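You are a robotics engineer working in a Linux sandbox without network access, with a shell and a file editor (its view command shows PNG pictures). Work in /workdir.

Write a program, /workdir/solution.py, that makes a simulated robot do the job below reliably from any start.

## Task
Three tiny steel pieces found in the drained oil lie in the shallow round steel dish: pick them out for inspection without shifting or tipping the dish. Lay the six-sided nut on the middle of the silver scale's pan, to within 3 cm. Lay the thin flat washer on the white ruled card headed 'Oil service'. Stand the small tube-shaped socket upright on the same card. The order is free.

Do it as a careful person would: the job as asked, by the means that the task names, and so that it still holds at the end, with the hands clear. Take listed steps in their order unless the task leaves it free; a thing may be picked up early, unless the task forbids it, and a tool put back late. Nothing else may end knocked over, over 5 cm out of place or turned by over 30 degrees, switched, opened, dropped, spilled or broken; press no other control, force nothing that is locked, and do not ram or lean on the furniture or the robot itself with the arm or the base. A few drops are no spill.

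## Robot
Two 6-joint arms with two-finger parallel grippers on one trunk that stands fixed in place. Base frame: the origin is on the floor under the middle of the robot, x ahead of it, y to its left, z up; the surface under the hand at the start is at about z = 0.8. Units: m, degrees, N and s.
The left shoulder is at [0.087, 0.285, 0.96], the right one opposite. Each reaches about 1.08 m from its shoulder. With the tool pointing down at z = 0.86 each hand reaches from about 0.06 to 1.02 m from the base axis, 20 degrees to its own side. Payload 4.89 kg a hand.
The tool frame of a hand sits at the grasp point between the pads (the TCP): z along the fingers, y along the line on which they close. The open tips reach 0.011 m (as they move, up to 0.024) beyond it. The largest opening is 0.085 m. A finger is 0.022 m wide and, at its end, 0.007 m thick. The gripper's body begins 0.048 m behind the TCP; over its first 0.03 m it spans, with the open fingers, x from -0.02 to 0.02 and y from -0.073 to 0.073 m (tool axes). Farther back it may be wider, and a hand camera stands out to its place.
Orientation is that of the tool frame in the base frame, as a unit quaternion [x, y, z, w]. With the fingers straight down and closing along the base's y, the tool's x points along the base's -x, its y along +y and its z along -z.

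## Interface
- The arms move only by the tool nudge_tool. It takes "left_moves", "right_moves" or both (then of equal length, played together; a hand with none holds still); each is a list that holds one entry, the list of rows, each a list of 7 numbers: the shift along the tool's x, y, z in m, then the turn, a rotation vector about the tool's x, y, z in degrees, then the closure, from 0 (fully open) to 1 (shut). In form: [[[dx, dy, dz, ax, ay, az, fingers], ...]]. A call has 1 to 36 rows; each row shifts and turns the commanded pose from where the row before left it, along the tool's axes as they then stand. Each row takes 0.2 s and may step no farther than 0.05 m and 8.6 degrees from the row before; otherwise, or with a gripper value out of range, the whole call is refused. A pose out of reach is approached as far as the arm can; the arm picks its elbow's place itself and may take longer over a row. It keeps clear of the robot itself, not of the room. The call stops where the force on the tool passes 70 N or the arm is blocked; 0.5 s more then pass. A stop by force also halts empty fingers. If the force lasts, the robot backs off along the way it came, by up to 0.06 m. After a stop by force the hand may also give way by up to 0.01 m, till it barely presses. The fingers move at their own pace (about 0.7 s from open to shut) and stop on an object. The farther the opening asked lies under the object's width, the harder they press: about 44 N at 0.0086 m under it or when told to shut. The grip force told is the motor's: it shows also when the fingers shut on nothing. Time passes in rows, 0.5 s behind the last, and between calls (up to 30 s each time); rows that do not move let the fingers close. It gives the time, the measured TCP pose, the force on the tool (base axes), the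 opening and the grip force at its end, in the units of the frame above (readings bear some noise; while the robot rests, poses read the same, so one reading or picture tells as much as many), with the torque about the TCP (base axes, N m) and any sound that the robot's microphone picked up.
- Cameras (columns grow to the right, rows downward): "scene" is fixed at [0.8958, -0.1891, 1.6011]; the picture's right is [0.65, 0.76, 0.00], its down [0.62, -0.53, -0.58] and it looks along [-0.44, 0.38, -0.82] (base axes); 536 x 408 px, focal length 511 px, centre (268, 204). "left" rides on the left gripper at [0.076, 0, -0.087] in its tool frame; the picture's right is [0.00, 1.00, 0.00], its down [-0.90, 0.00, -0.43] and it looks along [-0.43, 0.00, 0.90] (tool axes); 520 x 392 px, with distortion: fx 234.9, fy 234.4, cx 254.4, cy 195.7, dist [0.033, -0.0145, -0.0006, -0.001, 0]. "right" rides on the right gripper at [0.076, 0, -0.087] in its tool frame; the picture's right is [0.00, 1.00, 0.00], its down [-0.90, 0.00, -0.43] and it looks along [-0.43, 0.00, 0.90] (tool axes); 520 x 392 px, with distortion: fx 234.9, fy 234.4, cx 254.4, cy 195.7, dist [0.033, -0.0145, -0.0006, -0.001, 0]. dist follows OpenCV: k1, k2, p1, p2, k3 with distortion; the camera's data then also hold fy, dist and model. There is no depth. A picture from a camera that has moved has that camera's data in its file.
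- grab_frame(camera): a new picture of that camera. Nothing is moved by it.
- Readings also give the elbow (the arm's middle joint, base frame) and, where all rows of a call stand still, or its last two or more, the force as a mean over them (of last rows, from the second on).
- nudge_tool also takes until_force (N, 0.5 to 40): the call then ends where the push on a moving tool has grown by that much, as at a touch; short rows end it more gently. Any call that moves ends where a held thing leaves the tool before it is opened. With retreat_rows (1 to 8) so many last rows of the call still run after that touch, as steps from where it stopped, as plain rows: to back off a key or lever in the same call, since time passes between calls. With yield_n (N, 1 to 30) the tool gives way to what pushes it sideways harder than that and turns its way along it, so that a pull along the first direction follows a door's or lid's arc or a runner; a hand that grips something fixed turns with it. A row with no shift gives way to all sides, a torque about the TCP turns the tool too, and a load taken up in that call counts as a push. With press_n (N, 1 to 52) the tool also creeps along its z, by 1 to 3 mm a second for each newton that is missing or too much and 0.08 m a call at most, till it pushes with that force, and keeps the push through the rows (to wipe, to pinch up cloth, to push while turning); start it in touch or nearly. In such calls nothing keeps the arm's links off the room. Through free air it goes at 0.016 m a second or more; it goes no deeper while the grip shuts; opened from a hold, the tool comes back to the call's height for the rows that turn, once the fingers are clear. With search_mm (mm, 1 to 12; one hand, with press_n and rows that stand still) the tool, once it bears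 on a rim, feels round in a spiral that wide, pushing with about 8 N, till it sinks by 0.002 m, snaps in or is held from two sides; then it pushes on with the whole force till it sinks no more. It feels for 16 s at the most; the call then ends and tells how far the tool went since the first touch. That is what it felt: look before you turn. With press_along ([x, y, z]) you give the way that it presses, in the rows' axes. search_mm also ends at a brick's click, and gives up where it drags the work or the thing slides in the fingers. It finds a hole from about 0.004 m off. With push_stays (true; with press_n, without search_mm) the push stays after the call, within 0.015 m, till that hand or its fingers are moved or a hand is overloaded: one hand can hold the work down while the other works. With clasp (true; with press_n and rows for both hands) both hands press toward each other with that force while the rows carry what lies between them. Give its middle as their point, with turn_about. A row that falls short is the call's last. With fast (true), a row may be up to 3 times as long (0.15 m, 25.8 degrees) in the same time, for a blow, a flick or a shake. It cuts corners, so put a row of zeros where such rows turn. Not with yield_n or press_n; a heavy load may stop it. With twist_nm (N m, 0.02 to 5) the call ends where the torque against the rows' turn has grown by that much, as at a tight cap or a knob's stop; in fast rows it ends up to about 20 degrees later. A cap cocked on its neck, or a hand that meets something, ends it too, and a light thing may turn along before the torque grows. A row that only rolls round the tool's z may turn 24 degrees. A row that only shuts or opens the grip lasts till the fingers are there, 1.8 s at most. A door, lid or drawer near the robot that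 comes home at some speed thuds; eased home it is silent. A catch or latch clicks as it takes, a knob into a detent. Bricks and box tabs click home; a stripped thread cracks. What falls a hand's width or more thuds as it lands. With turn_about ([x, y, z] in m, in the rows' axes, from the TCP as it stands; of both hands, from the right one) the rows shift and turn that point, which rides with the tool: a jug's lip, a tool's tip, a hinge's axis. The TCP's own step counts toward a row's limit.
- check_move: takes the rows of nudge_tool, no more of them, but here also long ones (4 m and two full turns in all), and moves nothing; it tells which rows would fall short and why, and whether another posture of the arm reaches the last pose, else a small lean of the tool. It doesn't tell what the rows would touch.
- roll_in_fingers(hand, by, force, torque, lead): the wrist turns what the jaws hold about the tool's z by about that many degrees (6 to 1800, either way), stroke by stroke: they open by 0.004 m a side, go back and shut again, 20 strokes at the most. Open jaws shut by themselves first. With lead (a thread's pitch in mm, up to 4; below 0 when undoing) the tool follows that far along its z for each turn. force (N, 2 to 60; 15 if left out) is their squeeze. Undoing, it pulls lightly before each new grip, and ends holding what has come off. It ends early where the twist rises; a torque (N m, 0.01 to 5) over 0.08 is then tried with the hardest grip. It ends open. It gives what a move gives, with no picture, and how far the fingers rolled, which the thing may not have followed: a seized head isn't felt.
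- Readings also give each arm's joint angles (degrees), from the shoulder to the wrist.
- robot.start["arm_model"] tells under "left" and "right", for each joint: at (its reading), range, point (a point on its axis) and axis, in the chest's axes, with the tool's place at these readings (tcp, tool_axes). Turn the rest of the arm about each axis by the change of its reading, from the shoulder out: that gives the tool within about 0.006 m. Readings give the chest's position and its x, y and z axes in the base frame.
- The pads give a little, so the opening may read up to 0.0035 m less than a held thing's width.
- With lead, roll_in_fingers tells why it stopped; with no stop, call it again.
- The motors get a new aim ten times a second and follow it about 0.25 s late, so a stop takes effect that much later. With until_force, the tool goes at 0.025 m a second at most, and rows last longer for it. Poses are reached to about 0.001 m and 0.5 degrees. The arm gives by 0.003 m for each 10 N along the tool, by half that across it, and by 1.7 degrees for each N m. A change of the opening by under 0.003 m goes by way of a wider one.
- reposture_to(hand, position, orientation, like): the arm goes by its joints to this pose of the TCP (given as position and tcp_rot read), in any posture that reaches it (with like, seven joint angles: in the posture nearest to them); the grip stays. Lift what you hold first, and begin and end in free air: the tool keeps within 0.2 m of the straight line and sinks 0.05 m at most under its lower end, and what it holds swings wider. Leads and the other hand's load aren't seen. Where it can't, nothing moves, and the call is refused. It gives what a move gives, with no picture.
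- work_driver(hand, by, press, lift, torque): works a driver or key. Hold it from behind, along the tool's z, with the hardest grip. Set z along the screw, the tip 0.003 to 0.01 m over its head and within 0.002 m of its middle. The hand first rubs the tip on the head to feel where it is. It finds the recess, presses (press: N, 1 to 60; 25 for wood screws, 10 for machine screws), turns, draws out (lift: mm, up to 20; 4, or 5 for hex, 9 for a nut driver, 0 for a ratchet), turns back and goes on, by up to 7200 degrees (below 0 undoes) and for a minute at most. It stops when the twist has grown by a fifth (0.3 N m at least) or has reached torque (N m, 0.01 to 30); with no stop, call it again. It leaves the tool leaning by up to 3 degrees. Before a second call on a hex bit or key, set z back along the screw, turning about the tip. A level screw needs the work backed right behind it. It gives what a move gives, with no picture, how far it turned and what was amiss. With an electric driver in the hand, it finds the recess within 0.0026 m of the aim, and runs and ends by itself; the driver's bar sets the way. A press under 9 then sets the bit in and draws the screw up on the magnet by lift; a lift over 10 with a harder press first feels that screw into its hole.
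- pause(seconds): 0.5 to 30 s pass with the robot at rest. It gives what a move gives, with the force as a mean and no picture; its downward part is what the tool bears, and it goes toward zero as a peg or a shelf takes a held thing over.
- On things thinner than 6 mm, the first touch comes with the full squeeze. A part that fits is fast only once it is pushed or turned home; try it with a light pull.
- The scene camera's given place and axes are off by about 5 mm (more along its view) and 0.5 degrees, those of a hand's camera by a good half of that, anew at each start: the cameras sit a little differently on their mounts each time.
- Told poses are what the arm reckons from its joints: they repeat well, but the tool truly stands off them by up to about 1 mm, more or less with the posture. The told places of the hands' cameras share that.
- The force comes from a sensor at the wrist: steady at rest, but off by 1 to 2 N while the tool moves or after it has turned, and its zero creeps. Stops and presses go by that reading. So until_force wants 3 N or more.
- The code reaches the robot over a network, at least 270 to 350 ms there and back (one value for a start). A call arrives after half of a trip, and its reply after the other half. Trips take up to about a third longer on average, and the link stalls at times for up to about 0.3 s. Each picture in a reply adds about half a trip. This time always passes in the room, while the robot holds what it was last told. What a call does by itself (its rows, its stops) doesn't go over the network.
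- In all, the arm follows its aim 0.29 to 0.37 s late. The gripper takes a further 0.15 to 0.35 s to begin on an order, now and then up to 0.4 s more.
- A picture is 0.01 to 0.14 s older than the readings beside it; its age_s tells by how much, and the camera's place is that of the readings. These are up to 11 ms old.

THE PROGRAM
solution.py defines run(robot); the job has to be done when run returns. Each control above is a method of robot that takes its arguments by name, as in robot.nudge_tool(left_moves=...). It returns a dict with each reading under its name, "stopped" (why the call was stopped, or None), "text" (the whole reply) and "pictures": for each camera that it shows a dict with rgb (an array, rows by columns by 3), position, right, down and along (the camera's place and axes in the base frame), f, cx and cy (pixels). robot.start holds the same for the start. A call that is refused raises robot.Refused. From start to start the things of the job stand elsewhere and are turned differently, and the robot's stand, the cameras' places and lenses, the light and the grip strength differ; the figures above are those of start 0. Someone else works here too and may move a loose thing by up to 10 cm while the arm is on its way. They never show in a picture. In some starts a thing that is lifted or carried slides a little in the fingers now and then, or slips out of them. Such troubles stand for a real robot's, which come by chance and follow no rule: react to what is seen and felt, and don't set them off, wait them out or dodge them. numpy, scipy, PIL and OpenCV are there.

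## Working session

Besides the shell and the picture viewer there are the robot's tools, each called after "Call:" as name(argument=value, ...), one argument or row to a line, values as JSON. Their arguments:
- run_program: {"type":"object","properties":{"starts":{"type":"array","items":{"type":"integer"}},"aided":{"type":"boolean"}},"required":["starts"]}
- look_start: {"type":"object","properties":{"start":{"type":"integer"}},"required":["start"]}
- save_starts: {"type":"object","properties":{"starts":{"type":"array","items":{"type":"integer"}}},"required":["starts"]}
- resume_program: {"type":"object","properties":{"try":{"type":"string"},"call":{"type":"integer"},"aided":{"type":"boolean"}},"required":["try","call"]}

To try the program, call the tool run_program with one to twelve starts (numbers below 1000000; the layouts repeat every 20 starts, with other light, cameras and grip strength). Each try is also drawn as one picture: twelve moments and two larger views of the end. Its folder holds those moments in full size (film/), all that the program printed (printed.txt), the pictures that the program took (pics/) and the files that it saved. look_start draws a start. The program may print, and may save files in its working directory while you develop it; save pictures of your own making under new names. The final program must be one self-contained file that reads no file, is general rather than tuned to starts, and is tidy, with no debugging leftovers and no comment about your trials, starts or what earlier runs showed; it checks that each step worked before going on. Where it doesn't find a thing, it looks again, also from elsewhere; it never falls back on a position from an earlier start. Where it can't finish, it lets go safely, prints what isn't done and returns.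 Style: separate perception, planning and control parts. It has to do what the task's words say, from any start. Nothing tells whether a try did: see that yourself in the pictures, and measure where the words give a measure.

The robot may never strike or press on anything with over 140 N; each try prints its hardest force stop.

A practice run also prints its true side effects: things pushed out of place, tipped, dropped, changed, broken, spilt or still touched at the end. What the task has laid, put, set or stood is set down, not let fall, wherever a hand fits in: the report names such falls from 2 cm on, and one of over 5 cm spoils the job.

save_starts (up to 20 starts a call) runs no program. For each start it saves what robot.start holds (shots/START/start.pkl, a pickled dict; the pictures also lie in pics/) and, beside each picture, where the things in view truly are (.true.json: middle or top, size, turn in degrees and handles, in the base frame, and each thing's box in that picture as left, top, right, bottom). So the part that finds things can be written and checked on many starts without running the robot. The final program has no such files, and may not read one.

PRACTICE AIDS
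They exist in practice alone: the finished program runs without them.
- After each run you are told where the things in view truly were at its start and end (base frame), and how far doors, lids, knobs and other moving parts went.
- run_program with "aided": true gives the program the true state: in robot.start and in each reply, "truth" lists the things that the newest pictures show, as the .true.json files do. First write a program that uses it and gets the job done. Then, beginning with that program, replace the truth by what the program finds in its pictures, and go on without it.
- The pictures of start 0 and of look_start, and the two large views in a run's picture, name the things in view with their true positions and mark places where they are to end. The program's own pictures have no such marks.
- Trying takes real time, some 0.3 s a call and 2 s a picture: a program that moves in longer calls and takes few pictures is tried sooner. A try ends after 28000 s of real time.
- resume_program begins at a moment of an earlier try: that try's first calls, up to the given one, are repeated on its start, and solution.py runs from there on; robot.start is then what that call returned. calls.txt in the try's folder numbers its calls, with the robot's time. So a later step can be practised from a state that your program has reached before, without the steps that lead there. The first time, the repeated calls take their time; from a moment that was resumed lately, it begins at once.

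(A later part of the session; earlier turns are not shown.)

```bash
    return [(yaw, pitch, 0.003 * bool(pitch) + 1e-4 * abs(pitch))
            for yaw, pitch in product(usable_yaws(yaws), (0, -15, 15, -30, 30))]


def plan_grasp(bench, seen, liked_yaw):
    """The best way to set the open fingers down round a piece; None if there is no room."""
    piece = seen.thing
    middle = resting_height(piece, seen.tipped)
    floor = seen.centre[2] - middle
    width = piece.width * (1.13 if piece.flats and seen.tipped else 1.0)
    contacts = []
    for yaw, pitch, penalty in grasp_attitudes(seen):
        lean = np.radians(abs(pitch))
        shifts = [(0.0, 0.0), (-0.004, 0.0025), (0.004, 0.0025)]
        if pitch:
            # The piece lies `inset` within the pads' lowest corner.
            inset = (max(0.022 * np.cos(lean) - 0.010, 0.006) if seen.tipped
                     else min(middle / 2 / np.tan(lean), 0.011 - middle * np.tan(lean)))
            corner = tip_reach(width) * np.sin(lean) - 0.011 * np.cos(lean)
            shifts = [(np.sign(pitch) * (corner + inset), 0.0)]
        for (shift, cost), (play, risk) in product(shifts, ((0.011, 0.0), (0.007, 0.0015))):
            pose = Pose(at_height(seen.centre + shift * heading(yaw), floor), yaw, pitch)
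            contacts.append(Contact(pose.raised(pose.tip_depth(width + play)), width + play,
                                    penalty + cost + risk + 1e-5 * abs(yaw - liked_yaw)))
    return best_contact(bench, contacts, piece, floor)


def goal_spots(bench, piece):
    """(spot, penalty) for a piece; the socket likes the half of the card farther from the dish."""
    if piece is NUT:
        return [(bench.pan_middle(), 0.0)]
    card = bench.fixtures[CARD]
    away = heading(card.yaw)
    away *= np.copysign(1, away @ (card.centre - bench.fixtures[DISH].centre))
    liked = 0.022 if piece is SOCKET else -0.022
    spots = [(card.centre + along * away, 0.05 * abs(along - liked))
             for along in (-0.04, -0.022, 0.0, 0.022, 0.04)]
    others = [seen for other, seen in bench.pieces.items() if other is not piece]
    return [(spot, penalty) for spot, penalty in spots
            if all(apart(spot, seen.centre) > 0.032 for seen in others)]


def plan_release(bench, seen, held_at, opening):
    """The best way to set upright at its goal a piece that was gripped at the pose `held_at`."""
    piece = seen.thing
    in_hand = held_at.rotation.inv().apply(seen.centre - held_at.position) * [1, 0, 1]
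    pitch = held_at.pitch - np.copysign(90, held_at.pitch) if seen.tipped else held_at.pitch
    floor = TABLE_Z + destination(piece).height
    contacts = []
    for (spot, penalty), yaw in product(goal_spots(bench, piece), usable_yaws(np.arange(0, 360, 10))):
        pose = Pose(spot, yaw, pitch)
        position = spot + piece.height / 2 * UP - pose.rotation.apply(in_hand)
        position[2] = max(position[2], floor + pose.tip_depth(piece.width))
        contacts.append(Contact(replace(pose, position=position), opening, penalty + 1e-5 * abs(yaw)))
    return best_contact(bench, contacts, piece, floor)


def plan_route(bench, start, end, hang):
    """Waypoints that rise, pass low over all in the way with `hang` to spare, and sink."""
    shares = np.linspace(0, 1, 2 + int(apart(start.position, end.position) / 0.01))
    places = start.position + shares[:, None] * (end.position - start.position)
    leaning = max(abs(start.pitch), abs(end.pitch)) > 5
    needed = bench.skyline(places, 0.04) + tip_reach(0) + hang + 0.006
    if leaning:
        needed[:] = max(needed.max(), TABLE_Z + 0.12)
    slopes = (needed - 0.8 * apart(places[:, None], places)).max(axis=1)
    route = [Pose(at_height(place, max(z, place[2])), start.yaw + share * (end.yaw - start.yaw))
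             for place, z, share in zip(places, slopes, shares)]
    return [replace(route[0], pitch=start.pitch), *route, replace(route[-1], pitch=end.pitch), end]


def viewpoint(bench, target, height, yaw, lean, aside=0.0):
    """An upright pose from which the camera sees `target` at `lean` degrees off the vertical."""
    for z in (TABLE_Z + height, max(TABLE_Z + height, TALL_Z + 0.03)):
        back = (z - CAMERA_OFFSET[2] - TABLE_Z) * np.tan(np.radians(lean))
        camera = at_height(target, z) - back * heading(yaw) + aside * heading(yaw + 90)
        position = camera + CAMERA_OFFSET[0] * heading(yaw)
        if all(bench.lookup(bench.tall_distance, np.array([camera, position])) > [0.05, 0.09]):
            break
    return Pose(position, yaw)
E
cat > d_control.py <<'E'


# ======================================================================================
# Control
# ======================================================================================

PARKED = Pose(np.array([0.42, -0.45, 1.1]))
HIGH, CLOSE = 0.23, 0.078
SURVEY_REACH = 0.055
TOUCH_FORCE = 3.0
FREE_STEP, CARRY_STEP, TURN_STEP = 0.045, 0.022, 7.5
MOST_ROWS = 36
MOST_TRIES = 9


class Setback(Exception):
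    """A step did not work out; it may be tried again."""


class Arm:
    """Moves one arm through poses given in the base frame."""

    def __init__(self, robot, side):
        self.robot, self.side, self.reading, self.asked = robot, side, robot.start, 0.085

    @property
    def rotation(self):
        return Rotation.from_quat(self.reading[f"{self.side}_tcp_rot"])

    @property
    def pose(self):
        _, closing, tool = self.rotation.as_matrix().T
        yaw = np.degrees(np.arctan2(-closing[0], closing[1]))
        return Pose(np.array(self.reading[f"{self.side}_position"], float), yaw,
                    np.degrees(np.arctan2(-tool @ heading(yaw), -tool[2])))

    @property
    def opening(self):
        return self.reading[f"{self.side}_width"]

    def play(self, steps, **options):
        """Play (shift, turn, opening) steps; gives why they were stopped, or None."""
        rows = [[*map(float, shift), *map(float, turn), float(np.clip(1 - opening / 0.085, 0, 1))]
                for shift, turn, opening in steps]
        for first in range(0, len(rows), MOST_ROWS):
            moves = {f"{self.side}_moves": [rows[first:first + MOST_ROWS]]}
            try:
                self.reading = self.robot.nudge_tool(**moves, **options)
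            except self.robot.Refused as refusal:
                raise Setback(f"a move was refused: {refusal}") from refusal
            if self.reading["stopped"]:
                return self.reading["stopped"]
        return None

    def follow(self, waypoints, step, **options):
        """Go through the waypoints, easing in and out; gives why it was stopped, or None."""
        path = np.array([[*p.position, p.yaw, p.pitch] for p in (self.pose, *waypoints)])
        legs = np.diff(path, axis=0)
        rows = np.maximum(np.linalg.norm(legs[:, :3], axis=1) / step,
                          np.linalg.norm(legs[:, 3:], axis=1) / TURN_STEP)
        marks = np.concatenate([[0], np.cumsum(rows + 1e-9)])
        paces = np.array([0.5] + [1.0] * int(marks[-1]) + [0.4, 0.1])
        position, rotation, steps = path[0, :3], self.rotation, []
        for mark in np.cumsum(paces) / paces.sum() * marks[-1]:
            *place, yaw, pitch = (np.interp(mark, marks, column) for column in path.T)
            pose = Pose(np.array(place), yaw, pitch)
            steps.append((rotation.inv().apply(pose.position - position),
                          (rotation.inv() * pose.rotation).as_rotvec(degrees=True), self.asked))
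            position, rotation = pose.position, pose.rotation
        return self.play(steps, **options)

    def feel_to(self, pose, step):
        """Move toward a pose until something is touched; tells whether it was."""
        return self.follow([pose], step, until_force=TOUCH_FORCE) is not None

    def rise(self, by):
        """Go straight up all the way, also if a held thing is lost on the way."""
        goal = self.pose.raised(by)
        if self.follow([goal], 0.01):
            self.follow([goal], 0.01)

    def ease_fingers(self, opening, pace=0.001):
        """Change the opening slowly, so that a light piece is neither struck nor flicked."""
        count = min(int(abs(opening - self.asked) / pace) + 1, MOST_ROWS - 2)
        openings = [*np.linspace(self.asked, opening, count + 1)[1:], opening, opening]
        self.asked = opening
        self.play([(np.zeros(3), np.zeros(3), each) for each in openings])

    def holds(self, piece):
        return max(piece.squeeze + 0.0025, piece.width - 0.0045) < self.opening < piece.width + 0.004

    def finger_corners(self):
        tip = tip_reach(self.opening)
        return [self.pose.position + self.rotation.apply(
                    list(product((-half, half), (side * inner, side * outer), (tip - near, tip - far))))
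                for (half, inner, outer, near, far), side in product(finger_boxes(self.opening), (-1, 1))]


class Job:
    """The whole job, done with the left hand and its camera."""

    def __init__(self, robot):
        self.robot, self.arm, self.bench = robot, Arm(robot, "left"), Bench()
        self.mount = np.zeros(6)
        self.overviews = []
        self.held = None
        self.last_place = {}
        self.set_down = set()

    # ---- moving and looking

    def travel(self, pose):
        hang = max(self.held.height, self.held.width / 2) if self.held else 0.0
        route = plan_route(self.bench, self.arm.pose, pose, hang)
        stopped = self.arm.follow(route, CARRY_STEP if self.held else FREE_STEP)
        self.check_grip()
        if stopped or np.linalg.norm(self.arm.pose.position - pose.position) > 0.006:
            raise Setback(f"the hand did not arrive ({stopped or 'out of reach'})")

    def check_grip(self):
        piece = self.held
        if piece and not self.arm.holds(piece):
            self.held, self.last_place[piece] = None, self.arm.pose.position
            raise Setback(f"the {piece.name} slipped out of the fingers")

    def look(self):
        picture = self.robot.grab_frame(camera="left")["pictures"]["left"]
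        return View(picture, self.mount, self.arm.finger_corners())

    def look_from_scene(self):
        return View(self.robot.grab_frame(camera="scene")["pictures"]["scene"])

    def look_at(self, target, height, yaw, lean, aside=0.0):
        pose = viewpoint(self.bench, target, height, yaw, lean, aside)
        short = TABLE_Z + CLOSE - self.arm.pose.position[2]
        if short > 0.01:
            self.arm.rise(short)
        if not self.held:
            self.arm.asked = 0.085
        self.travel(pose)
        return self.look()

    def overview(self, target):
        view = self.look_at(target, HIGH, 0, 12)
        self.overviews.append(view)
        self.bench.add_overview(view)
        return view

    # ---- finding things

    def fixture_hints(self, fixture):
        """Places worth a look for a fixture, the likeliest first."""
        known = self.bench.fixtures.get(fixture)
        if known:
            yield known.centre
        sources = [self.look_from_scene]
        sources += [lambda spot=spot: self.overview(spot) for spot in sweep_spots()]
        if self.overviews:
            sources.insert(0, lambda: self.overviews[-1])
        for source in sources:
            seen = find_fixture(fixture, source(), least=HINT_SCORE)
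            if seen:
                yield seen.centre

    def locate_fixture(self, fixture):
        for hint in self.fixture_hints(fixture):
            view = self.overview(hint)
            seen = find_fixture(fixture, view, hint, 0.06)
            if seen:
                self.bench.fixtures[fixture] = seen
                self.bench.add_overview(view)
                return seen
        raise Setback(f"the {fixture.name} was not found")

    def calibrate_camera(self):
        """Learn how the camera sits on the hand from views of the card all round."""
        card = self.locate_fixture(CARD)
        views = [self.overviews[-1]] + [self.look_at(card.centre, 0.1, *how) for how in
                                        ((-75, 13, 0.02), (0, 20, -0.04), (75, 15, 0.0))]
        cards = [find_fixture(CARD, view, card.centre, 0.025) for view in views]
        if not all(cards):
            raise Setback("the card moved while it was being looked at")
        mount, misfit = calibrate(views, cards)
        if misfit > 0.0004:
            raise Setback("the views of the card do not agree")
        self.mount = mount
        for view in self.overviews:
            view.set_mount(mount)
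        for fixture, known in self.bench.fixtures.items():
            view = min(reversed(self.overviews), key=lambda v: round(apart(v.eye, known.centre), 1))
            self.bench.fixtures[fixture] = find_fixture(fixture, view, known.centre, 0.025) or known

    def survey(self, spot, yaw=0.0):
        """Look closely at a spot from three sides and note which pieces lie there."""
        bench = self.bench
        turns = (-55, 0, 55) if self.arm.pose.yaw < yaw else (55, 0, -55)
        views = [self.look_at(spot, CLOSE, yaw + turn, 13 if turn else 18) for turn in turns]
        bench.pieces = {piece: seen for piece, seen in bench.pieces.items()
                        if apart(seen.centre, spot) > SURVEY_REACH}
        sought = [piece for piece in PIECES if piece not in bench.pieces and piece is not self.held]
        found = find_pieces(views, sought, spot, SURVEY_REACH + 0.003, bench.ground)
        bench.pieces.update(found)
        self.last_place.update({piece: seen.centre for piece, seen in found.items()})
        return views

    def piece_hints(self, piece):
        """Places worth a close look for a piece, the likeliest first."""
        bench = self.bench
        dish = bench.fixtures[DISH].centre
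        last = self.last_place.get(piece, dish)
        yield dish if bench.beyond(DISH, last) < -0.01 else last
        yield from specks(self.overview(last), bench.covered)[:3]
        self.locate_fixture(DISH)
        yield from sorted(fixture_spots(bench), key=lambda spot: apart(spot, last))
        for spot in sweep_spots():
            yield from specks(self.overview(spot), bench.covered)[:3]

    def locate_piece(self, piece, yaw):
        looked = []
        for hint in self.piece_hints(piece):
            if all(apart(hint, spot) > 0.025 for spot in looked):
                looked.append(hint)
                views = self.survey(hint, yaw)
                dish = self.bench.fixtures[DISH].centre
                if apart(hint, dish) < 0.02 and not any(self.still_there(DISH, v) for v in views):
                    self.survey(self.locate_fixture(DISH).centre, yaw)
                if piece in self.bench.pieces:
                    return self.bench.pieces[piece]
        raise Hindrance(f"the {piece.name} was not found")

    def still_there(self, fixture, view):
        known = self.bench.fixtures[fixture]
        seen = find_fixture(fixture, view, known.centre, 0.02, HINT_SCORE)
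        return seen is not None and apart(seen.centre, known.centre) < 0.005

    def glimpse(self, expected, reach):
        """The piece as a new picture shows it near its expected pose, or None."""
        seen = refine_piece([self.look()], expected, reach)
        return seen if seen.score >= GLANCE_SCORE else None

    # ---- handling pieces

    def pick(self, seen, grasp, high_grip):
        """Grip a piece with the fingertips at the surface; gives the pose of the grip."""
        arm, piece = self.arm, seen.thing
        arm.asked = grasp.opening
        self.travel(grasp.pose.raised(0.036))
        for height in (0.036, 0.01):
            if arm.feel_to(grasp.pose.raised(height), 0.003):
                raise Setback(f"the fingers met something over the {piece.name}")
            if not self.glimpse(seen, 0.002):
                raise Setback(f"the {piece.name} is no longer where it was seen")
        if not arm.feel_to(grasp.pose.raised(-0.006), 0.0013):
            raise Setback(f"the fingers found no surface under the {piece.name}")
        if arm.pose.position[2] - grasp.pose.position[2] > (0.002 if piece is WASHER else 0.0045):
            raise Setback(f"the fingers met something beside the {piece.name}")
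        if piece is not WASHER:
            arm.rise(0.004 if high_grip else 0.0015)
        arm.ease_fingers(piece.squeeze)
        if not arm.holds(piece):
            arm.ease_fingers(grasp.opening, 0.003)
            raise Setback(f"the fingers did not get hold of the {piece.name}")
        self.held = piece
        self.set_down.discard(piece)
        del self.bench.pieces[piece]
        return replace(grasp.pose, position=arm.pose.position)

    def lower(self, pose):
        """Lower the held piece till it bears; it may hang lower in the fingers than it did."""
        arm, slack = self.arm, self.held.height + 0.002
        touched = arm.feel_to(pose.raised(0.006), 0.0025)
        for _ in range(4):
            self.check_grip()
            before = arm.pose.position[2] if touched else np.inf
            touched = arm.feel_to(pose.raised(-0.008), 0.0013)
            early = arm.pose.position[2] - pose.position[2]
            if not touched or early < 0.002 or before - arm.pose.position[2] < 0.001:
                break
        self.check_grip()
        return touched and early < slack

    def let_go(self, opening):
        piece, self.held = self.held, None
        self.last_place[piece] = self.arm.pose.position
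        self.arm.ease_fingers(opening, 0.0015)
        self.arm.rise(0.04)

    def deliver(self, seen, held_at, opening):
        """Carry the held piece to its goal, set it down and see that it rests there."""
        piece, fixture = seen.thing, destination(seen.thing)
        for attempt in range(3):
            if attempt:
                self.survey(self.locate_fixture(fixture).centre)
            release = plan_release(self.bench, seen, held_at, opening)
            if release is None:
                continue
            self.travel(release.pose.raised(0.04))
            in_doubt = not attempt and not release.pose.pitch
            if in_doubt and not self.still_there(fixture, self.look()):
                continue
            if self.lower(release.pose):
                break
        else:
            raise Hindrance(f"there is no room for the {piece.name} on the {fixture.name}")
        self.let_go(opening)
        self.set_down.add(piece)
        resting = self.glimpse(carried(seen, held_at, release.pose, fixture), 0.005)
        if resting:
            self.bench.pieces[piece], self.last_place[piece] = resting, resting.centre

    def free_hand(self):
        """Set down whatever is held on the nearest level, open place and lift the hand."""
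        if self.held:
            try:
                pose = resting_pose(self.bench, self.arm.pose)
                self.travel(pose.raised(0.04))
                self.lower(pose)
            except Setback:
                if self.held:
                    self.arm.feel_to(self.arm.pose.raised(-0.3), 0.003)
            if self.held:
                self.let_go(self.held.width + 0.01)
        short = TABLE_Z + CLOSE - self.arm.pose.position[2]
        if short > 0.003:
            self.arm.rise(short)

    def handle(self, piece, tries):
        """Bring one piece to its goal; each new try looks and grips from another side."""
        liked_yaw = (0.0, -40.0, 40.0)[tries % 3]
        seen = self.locate_piece(piece, liked_yaw / 2)
        if self.done(piece):
            return
        if destination(piece) not in self.bench.fixtures:
            self.locate_fixture(destination(piece))
        grasp = plan_grasp(self.bench, seen, liked_yaw)
        if grasp is None:
            raise Hindrance(f"there is no room for the fingers round the {piece.name}")
        high_grip = not grasp.pose.pitch and (piece is SOCKET or tries % 3 == 2)
        self.deliver(seen, self.pick(seen, grasp, high_grip), grasp.opening)

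    # ---- the job

    def done(self, piece):
        return piece in self.set_down and self.bench.in_place(piece)

    def prepare(self):
        Arm(self.robot, "right").follow([PARKED], FREE_STEP)
        for step in (lambda: self.locate_fixture(SCALE), lambda: self.locate_fixture(DISH),
                     self.calibrate_camera):
            for tries_left in (2, 1, 0):
                try:
                    step()
                    break
                except Setback:
                    if not tries_left:
                        raise

    def inspect(self):
        """Look afresh at the scale and the card with what lies on them."""
        self.locate_fixture(SCALE)
        self.survey(self.bench.pan_middle())
        self.survey(self.locate_fixture(CARD).centre)

    def work(self):
        self.prepare()
        order, tries, inspected = list(PIECES), dict.fromkeys(PIECES, 0), False
        while True:
            waiting = [piece for piece in order if not self.done(piece) and tries[piece] < MOST_TRIES]
            if not waiting:
                if inspected:
                    return
                self.inspect()
                inspected = True
                continue
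            piece, inspected = waiting[0], False
            try:
                self.handle(piece, tries[piece])
            except Setback as setback:
                print(f"Trying again: {setback}.")
                self.free_hand()
                if isinstance(setback, Hindrance):
                    tries[piece] += 3
                if isinstance(setback, Hindrance) or tries[piece] % 3 == 2:
                    order.append(order.pop(order.index(piece)))
            tries[piece] += 1

    def withdraw(self):
        self.free_hand()
        self.arm.rise(TABLE_Z + HIGH - self.arm.pose.position[2])


def run(robot):
    job = Job(robot)
    for stage in (job.work, job.withdraw):
        try:
            stage()
        except Setback as setback:
            print(f"Stopped: {setback}.")
    for piece in PIECES:
        state = "Done" if job.done(piece) else "Not done"
        print(f"{state}: the {piece.name} on the {destination(piece).name}.")
E
python - <<'E'
s=open('d_control.py').read()
s=s.replace('''class Arm:
''','''class Hindrance(Setback):
    """A setback that another try at once is unlikely to overcome."""


class Arm:
''',1)
open('d_control.py','w').write(s)
s=open('c_planning.py').read()
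s=s.replace('''    in_hand = held_at.rotation.inv().apply(seen.centre - held_at.position) * [1, 0, 1]
''','')
s=s.replace("pose.rotation.apply(in_hand)","pose.rotation.apply(in_hand(seen, held_at))")
s=s.replace('''def plan_release(''','''def in_hand(seen, held_at):
    """A piece's middle in the tool's axes, once the fingers have shut on it at `held_at`."""
    return held_at.rotation.inv().apply(seen.centre - held_at.position) * [1, 0, 1]


def carried(seen, held_at, released_at, fixture):
    """The pose that a piece should have after being let go on a fixture."""
    centre = released_at.position + released_at.rotation.apply(in_hand(seen, held_at))
    yaw = released_at.yaw + (30 if seen.tipped else 0)
    return Sighting(seen.thing, at_height(centre, TABLE_Z + fixture.height + seen.thing.height / 2),
                    yaw, 0.0)


def plan_release(''')
s+='''

def resting_pose(bench, pose):
    """The nearest pose that has the fingertips on open, bare mat."""
    spots = disc(pose.position, 0.3, 0.02)
    around = spots[:, None] + ring(0.05, 0.03)[0][:, :2]
    is_open = (bench.lookup(bench.bare, around).mean(axis=1) > 0.8) & (
        bench.skyline(spots, 0.06) < TABLE_Z + 0.011)
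    spot = spots[np.argmin(apart(spots, pose.position) + ~is_open)]
    return replace(pose, position=at_height(spot, TABLE_Z + pose.tip_depth(0)))


def sweep_spots():
    """Places whose overviews together take in the whole work area."""
    return [WORK_CENTRE + shift for shift in
            ((0, 0), (-0.13, 0.2), (-0.13, -0.2), (0.15, -0.2), (0.15, 0.2))]


def fixture_spots(bench):
    """Places whose close looks take in the fixtures and what the dish's rim hides."""
    own = {DISH: [(0, 0, 0), *(0.08 * heading(np.arange(0, 360, 60)))],
           CARD: [(-0.025, 0, 0), (0.025, 0, 0)],
           SCALE: list(product((-0.072, 0, 0.072), (-0.042, 0.042), (0,)))}
    return [spot for fixture, seen in bench.fixtures.items()
            for spot in seen.centre + seen.rotation.apply(own[fixture])]
'''
open('c_planning.py','w').write(s)
s=open('a_facts.py').read().replace("dataclass, field, replace","dataclass, replace"); open('a_facts.py','w').write(s)
E
cat > ../dev/harness.py <<'E'


# ---------------- dev harness (logging only)
import pickle as _pk, time as _tm
_LOG=[]; _F=[None]; _T={}; _J=[None]
def _note(*a):
    j=_J[0]; print(f"{j.arm.reading['clock']:6.1f}",*a,file=_F[0],flush=True)
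def _truth(r):
    t=r.get('truth')
    if t is None: return
    for x in (t['things'] if isinstance(t,dict) else t):
        k=x['name']; h=_J[0] and _J[0].held
        if k in _T and k in ('nut','washer','wrench socket','index card','steel parts dish','measuring jug','kitchen scale') and not (h and h.name in k):
            if np.linalg.norm(np.array(x['centre'])-_T[k]['centre'])>0.0025: _note('  MOVED',k,_T[k]['centre'],x['centre'],x.get('tilt'))
        _T[k]=x
def _fmt(x):
    if isinstance(x,Sighting):
        t=_T.get({'socket':'wrench socket','card':'index card','dish':'steel parts dish','scale':'kitchen scale'}.get(x.thing.name,x.thing.name))
        return f"<{x.thing.name} {np.round(x.centre,4)} y{x.yaw:.0f} s{x.score:.2f}{' TIPPED' if x.tipped else ''}"+(f" err{np.round((x.centre-t['centre'])*1e3,1)} tilt{t['tilt']}" if t else '')+'>'
    if isinstance(x,Pose): return f"P({np.round(x.position,4)},{x.yaw:.0f},{x.pitch:.0f})"
    if isinstance(x,Contact): return f"C({_fmt(x.pose)},{x.opening:.4f})"
    if isinstance(x,(Piece,Fixture)): return x.name
    if isinstance(x,dict): return ' '.join(_fmt(v) for v in x.values())
    if isinstance(x,tuple): return '('+','.join(_fmt(v) for v in x)+')'
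    if isinstance(x,(np.ndarray,float)): return str(np.round(x,4))
    if isinstance(x,(bool,int,str,type(None),np.bool_)): return str(x)
    return '.'
_TAG=['']
def _wrap(owner,name):
    f=getattr(owner,name) if owner else globals()[name]
    def g(*a,**k):
        _TAG.append(name)
        try: r=f(*a,**k)
        except Setback as e: _note(name,'!!',e); raise
        finally: _TAG.pop()
        _note(name,*[s for s in map(_fmt,a) if s!='.' and name not in('pick','deliver','plan_grasp','plan_release')],'->',_fmt(r)); return r
    if owner: setattr(owner,name,g)
    else: globals()[name]=g
for _n in ('locate_fixture','pick','lower','deliver','calibrate_camera','survey'): _wrap(Job,_n)
for _n in ('calibrate','find_pieces','plan_grasp','plan_release'): _wrap(None,_n)
def _glimpse(self,e,reach,_f=Job.glimpse):
    _TAG.append('glimpse'); r=_f(self,e,reach); _TAG.pop(); _LOG[-1]['exp']=(e.thing.name,e.centre,e.yaw,e.tipped); _note('glimpse',_fmt(r) if r else 'NONE '+_fmt(e)); return r
Job.glimpse=_glimpse
class _Robot:
    def __init__(s,r): s.r=r; s.start=r.start; s.Refused=r.Refused; _truth(r.start)
    def __getattr__(s,k): return getattr(s.r,k)
    def nudge_tool(s,**k):
        r=s.r.nudge_tool(**k); _truth(r); h=_J[0].held; t=h and _T.get({'socket':'wrench socket'}.get(h.name,h.name))
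        _note('      mv',len(list(k.values())[0][0]),r['left_position'],r['left_force'],r['left_width'],r['left_finger_force'],(r['stopped'] or '')[:60],*((np.round(np.array(t['centre'])-r['left_position'],4),t['tilt']) if t else ()))
        return r
    def grab_frame(s,camera):
        r=s.r.grab_frame(camera=camera); _truth(r); j=_J[0]
        _LOG.append(dict(tag='/'.join(_TAG[1:]),cam=camera,pic=r['pictures'][camera],T=dict(_T),p=j.arm.pose.position,q=j.arm.rotation.as_quat(),w=j.arm.opening,mount=j.mount,t=j.arm.reading['clock'],held=j.held and j.held.name,fix={f.name:(v.centre,v.yaw) for f,v in j.bench.fixtures.items()}))
        return r
_init=Job.__init__
def _i(s,r): _init(s,r); _J[0]=s
Job.__init__=_i
_run=run
def run(robot):
    _F[0]=open('log.txt','w'); t=_tm.process_time()
    try: _run(_Robot(robot))
    finally: _note('cpu',_tm.process_time()-t); _pk.dump(_LOG,open('views.pkl','wb')); b=_J[0].bench; cv2.imwrite('map.png',np.dstack([b.bare*255,b.table*90,(b.tall_distance==0)*255]).astype('u1'))
E
cat > ../dev/build.sh <<'E'
cd /workdir; cat src/?_*.py > solution.py; for h in "$@"; do cat dev/$h.py >> solution.py; done; python -c "import solution"; rm -rf __pycache__
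E
sh ../dev/build.sh harness; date; df -h /workdir | tail -1
```

```text
21 {'nut': (19, 20, 0), 'washer': (22, 23, 0), 'wrench socket': (7, 10, 1)}
22 {'nut': (18, 24, 1), 'washer': (23, 23, 1), 'wrench socket': (10, 11, 0)}
23 {'nut': (20, 21, 0), 'washer': (22, 23, 1), 'wrench socket': (9, 10, 1)}
24 {'nut': (21, 22, 0), 'washer': (22, 24, 0), 'wrench socket': (10, 12, 1)}
25 {'nut': (20, 21, 0), 'washer': (23, 23, 1), 'wrench socket': (10, 11, 1)}
26 {'nut': (20, 21, 0), 'washer': (22, 23, 0), 'wrench socket': (16, 17, 90)}
27 {'nut': (20, 20, 0), 'washer': (22, 23, 0), 'wrench socket': (10, 10, 1)}
28 {'nut': (20, 21, 0), 'washer': (23, 23, 0), 'wrench socket': (10, 19, 4)}
29 {'nut': (19, 19, 1), 'washer': (21, 22, 0), 'wrench socket': (8, 9, 0)}
30 {'nut': (19, 20, 0), 'washer': (22, 23, 1), 'wrench socket': (9, 10, 1)}
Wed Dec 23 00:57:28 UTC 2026
/dev/vda        252G  1.8G   80G   3% /
```

Call:
run_program(
  starts=[31,32,38,39],
  aided=true,
)

```text
start 31: the program ran to its end; ended at 245 s after 107 calls; force stops 0; side effects: none; picture: runs/006_start31/film.png
truly, at the start (base frame, m): nut middle [0.615, 0.025, 0.818], turned -90.0 degrees; kitchen scale pan top [0.873, 0.2, 0.818], turned -90.0 degrees; washer middle [0.635, 0.075, 0.815], turned -90.0 degrees; index card middle [0.526, 0.326, 0.801], turned 46.0 degrees; wrench socket middle [0.585, 0.065, 0.828], turned -90.0 degrees; steel parts dish middle [0.615, 0.05, 0.821], turned -90.0 degrees; measuring jug middle [0.855, 0.42, 0.872], turned 110.0 degrees; kitchen scale tare button middle [0.769, 0.145, 0.819], slid to -0.0 (shut 0.0, open 0.002); short tape strip middle [0.787, -0.26, 0.868], turned -93.0 degrees; kitchen scale middle [0.855, 0.2, 0.809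], turned -90.0 degrees; long tape strip middle [0.838, -0.252, 0.868], turned -93.0 degrees; taped engine oil bottle middle [0.845, -0.233, 0.835], turned -93.0 degrees; kinked tape strip middle [0.862, -0.262, 0.867], turned -93.0 degrees
truly, at the end (base frame, m): nut middle [0.873, 0.2, 0.822], turned -120.0 degrees; kitchen scale pan top [0.873, 0.2, 0.818], turned -90.0 degrees; washer middle [0.511, 0.31, 0.803], turned -139.0 degrees; index card middle [0.526, 0.326, 0.801], turned 46.0 degrees; wrench socket middle [0.541, 0.341, 0.816], turned -54.0 degrees; steel parts dish middle [0.615, 0.05, 0.821], turned -90.0 degrees; measuring jug middle [0.855, 0.42, 0.872], turned 110.0 degrees; kitchen scale tare button middle [0.769, 0.145, 0.819], slid to -0.0 (shut 0.0, open 0.002); kitchen scale middle [0.855, 0.2, 0.809], turned -90.0 degrees
truly, parts that move: kitchen scale tare button slides from 0 (shut) to 2 (open) mm: -0 at the start, -0 to -0 on the way, -0 at the end
Done: the socket on the card.
Done: the nut on the scale.
Done: the washer on the card.

start 32: the program ran to its end; ended at 260 s after 114 calls; force stops 0; side effects: none; picture: runs/006_start32/film.png
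truly, at the start (base frame, m): nut middle [0.533, 0.075, 0.818], turned -90.0 degrees; kitchen scale pan top [0.791, 0.25, 0.818], turned -90.0 degrees; washer middle [0.553, 0.125, 0.815], turned -90.0 degrees; index card middle [0.52, 0.33, 0.801], turned 148.0 degrees; wrench socket middle [0.503, 0.115, 0.828], turned -90.0 degrees; steel parts dish middle [0.533, 0.1, 0.821], turned -90.0 degrees; short tape strip middle [0.787, -0.21, 0.868], turned -93.0 degrees; long tape strip middle [0.838, -0.202, 0.868], turned -93.0 degrees; taped engine oil bottle middle [0.845, -0.183, 0.835], turned -93.0 degrees; oil type note middle [0.761, -0.284, 0.8], its own corners [[0.739, -0.236, 0.8], [0.738, -0.332, 0.802], [0.783, -0.333, 0.8], [0.784, -0.237, 0.8]], 100% lying open; kinked tape strip middle [0.862, -0.212, 0.867], turned -93.0 degrees; kitchen scale tare button middle [0.687, 0.195, 0.819], slid to -0.0 (shut 0.0, open 0.002); measuring jug middle [0.773, 0.47, 0.872], turned 110.0 degrees; long funnel middle [0.834, -0.308, 0.824], turned 118.0 degrees
truly, at the end (base frame, m): nut middle [0.789, 0.251, 0.822], turned -60.0 degrees; kitchen scale pan top [0.791, 0.25, 0.818], turned -90.0 degrees; washer middle [0.539, 0.317, 0.803], turned -139.0 degrees; index card middle [0.52, 0.33, 0.801], turned 148.0 degrees; wrench socket middle [0.501, 0.341, 0.816], turned -55.0 degrees; steel parts dish middle [0.533, 0.1, 0.821], turned -90.0 degrees; measuring jug middle [0.773, 0.47, 0.872], turned 110.0 degrees; kitchen scale tare button middle [0.687, 0.195, 0.819], slid to -0.0 (shut 0.0, open 0.002); kitchen scale middle [0.773, 0.25, 0.809], turned -90.0 degrees
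truly, parts that move: kitchen scale tare button slides from 0 (shut) to 2 (open) mm: -0 at the start, -0 to -0 on the way, -0 at the end
Trying again: the nut is no longer where it was seen.
Done: the socket on the card.
Done: the nut on the scale.
Done: the washer on the card.

start 38: the program ran to its end; ended at 390 s after 172 calls; force stops 0; side effects: none; picture: runs/006_start38/film.png
truly, at the start (base frame, m): nut middle [0.58, -0.048, 0.818], turned -90.0 degrees; kitchen scale pan top [0.838, 0.127, 0.818], turned -90.0 degrees; washer middle [0.6, 0.002, 0.815], turned -90.0 degrees; index card middle [0.632, 0.191, 0.801], turned 94.0 degrees; wrench socket middle [0.55, -0.008, 0.828], turned -90.0 degrees; steel parts dish middle [0.58, -0.023, 0.821], turned -90.0 degrees; measuring jug middle [0.82, 0.347, 0.872], turned 110.0 degrees; short tape strip middle [0.787, -0.26, 0.868], turned -93.0 degrees; kitchen scale tare button middle [0.734, 0.072, 0.819], slid to -0.0 (shut 0.0, open 0.002); taped engine oil bottle middle [0.845, -0.233, 0.835], turned -93.0 degrees; long tape strip middle [0.838, -0.252, 0.868], turned -93.0 degrees; oil type note middle [0.761, -0.334, 0.8], its own corners [[0.739, -0.286, 0.8], [0.738, -0.382, 0.802], [0.783, -0.383, 0.8], [0.784, -0.287, 0.8]], 100% lying open; kinked tape strip middle [0.862, -0.262, 0.867], turned -93.0 degrees; kitchen scale middle [0.82, 0.127, 0.809], turned -90.0 degrees; long funnel middle [0.834, -0.358, 0.824], turned 118.0 degrees
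truly, at the end (base frame, m): nut middle [0.839, 0.127, 0.822], turned -60.0 degrees; kitchen scale pan top [0.838, 0.127, 0.818], turned -90.0 degrees; washer middle [0.634, 0.168, 0.803], turned -15.0 degrees; index card middle [0.632, 0.191, 0.801], turned 94.0 degrees; wrench socket middle [0.628, 0.212, 0.816], turned 122.0 degrees; steel parts dish middle [0.58, -0.023, 0.821], turned -90.0 degrees; measuring jug middle [0.82, 0.347, 0.872], turned 110.0 degrees; kitchen scale tare button middle [0.734, 0.072, 0.819], slid to -0.0 (shut 0.0, open 0.002); kitchen scale middle [0.82, 0.127, 0.809], turned -90.0 degrees
truly, parts that move: kitchen scale tare button slides from 0 (shut) to 2 (open) mm: -0 at the start, -0 to -0 on the way, -0 at the end
Trying again: the socket slipped out of the fingers.
Trying again: the hand did not arrive (out of reach).
Trying again: the hand did not arrive (out of reach).
Trying again: the fingers met something over the nut.
Trying again: the fingers met something over the nut.
Done: the socket on the card.
Done: the nut on the scale.
Done: the washer on the card.

start 39: the program ran to its end; ended at 241 s after 104 calls; force stops 0; side effects: none; picture: runs/006_start39/film.png
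truly, at the start (base frame, m): nut middle [0.53, -0.057, 0.818], turned -90.0 degrees; kitchen scale pan top [0.788, 0.118, 0.818], turned -90.0 degrees; washer middle [0.55, -0.007, 0.815], turned -90.0 degrees; index card middle [0.579, 0.34, 0.801], turned -152.0 degrees; wrench socket middle [0.5, -0.017, 0.828], turned -90.0 degrees; steel parts dish middle [0.53, -0.032, 0.821], turned -90.0 degrees; measuring jug middle [0.77, 0.338, 0.872], turned 110.0 degrees; short tape strip middle [0.737, -0.26, 0.868], turned -93.0 degrees; kitchen scale middle [0.77, 0.118, 0.809], turned -90.0 degrees; kitchen scale tare button middle [0.684, 0.063, 0.819], slid to -0.0 (shut 0.0, open 0.002); long tape strip middle [0.788, -0.252, 0.868], turned -93.0 degrees; taped engine oil bottle middle [0.795, -0.233, 0.835], turned -93.0 degrees; kinked tape strip middle [0.812, -0.262, 0.867], turned -93.0 degrees; oil type note middle [0.711, -0.334, 0.8], its own corners [[0.689, -0.286, 0.8], [0.688, -0.382, 0.802], [0.733, -0.383, 0.8], [0.734, -0.287, 0.8]], 100% lying open; long funnel middle [0.784, -0.358, 0.824], turned 118.0 degrees
truly, at the end (base frame, m): nut middle [0.788, 0.117, 0.822], turned 0.0 degrees; kitchen scale pan top [0.788, 0.118, 0.818], turned -90.0 degrees; washer middle [0.56, 0.33, 0.803], turned -140.0 degrees; index card middle [0.579, 0.34, 0.801], turned -152.0 degrees; wrench socket middle [0.599, 0.35, 0.816], turned -55.0 degrees; steel parts dish middle [0.53, -0.032, 0.821], turned -90.0 degrees; measuring jug middle [0.77, 0.338, 0.872], turned 110.0 degrees; kitchen scale tare button middle [0.684, 0.063, 0.819], slid to -0.0 (shut 0.0, open 0.002); kitchen scale middle [0.77, 0.118, 0.809], turned -90.0 degrees; oil type note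 middle [0.711, -0.334, 0.8], its own corners [[0.689, -0.286, 0.8], [0.688, -0.382, 0.802], [0.733, -0.383, 0.8], [0.734, -0.287, 0.8]], 100% lying open; short tape strip middle [0.737, -0.26, 0.868], turned -93.0 degrees
truly, parts that move: kitchen scale tare button slides from 0 (shut) to 2 (open) mm: -0 at the start, -0 to -0 on the way, -0 at the end
Done: the socket on the card.
Done: the nut on the scale.
Done: the washer on the card.
```

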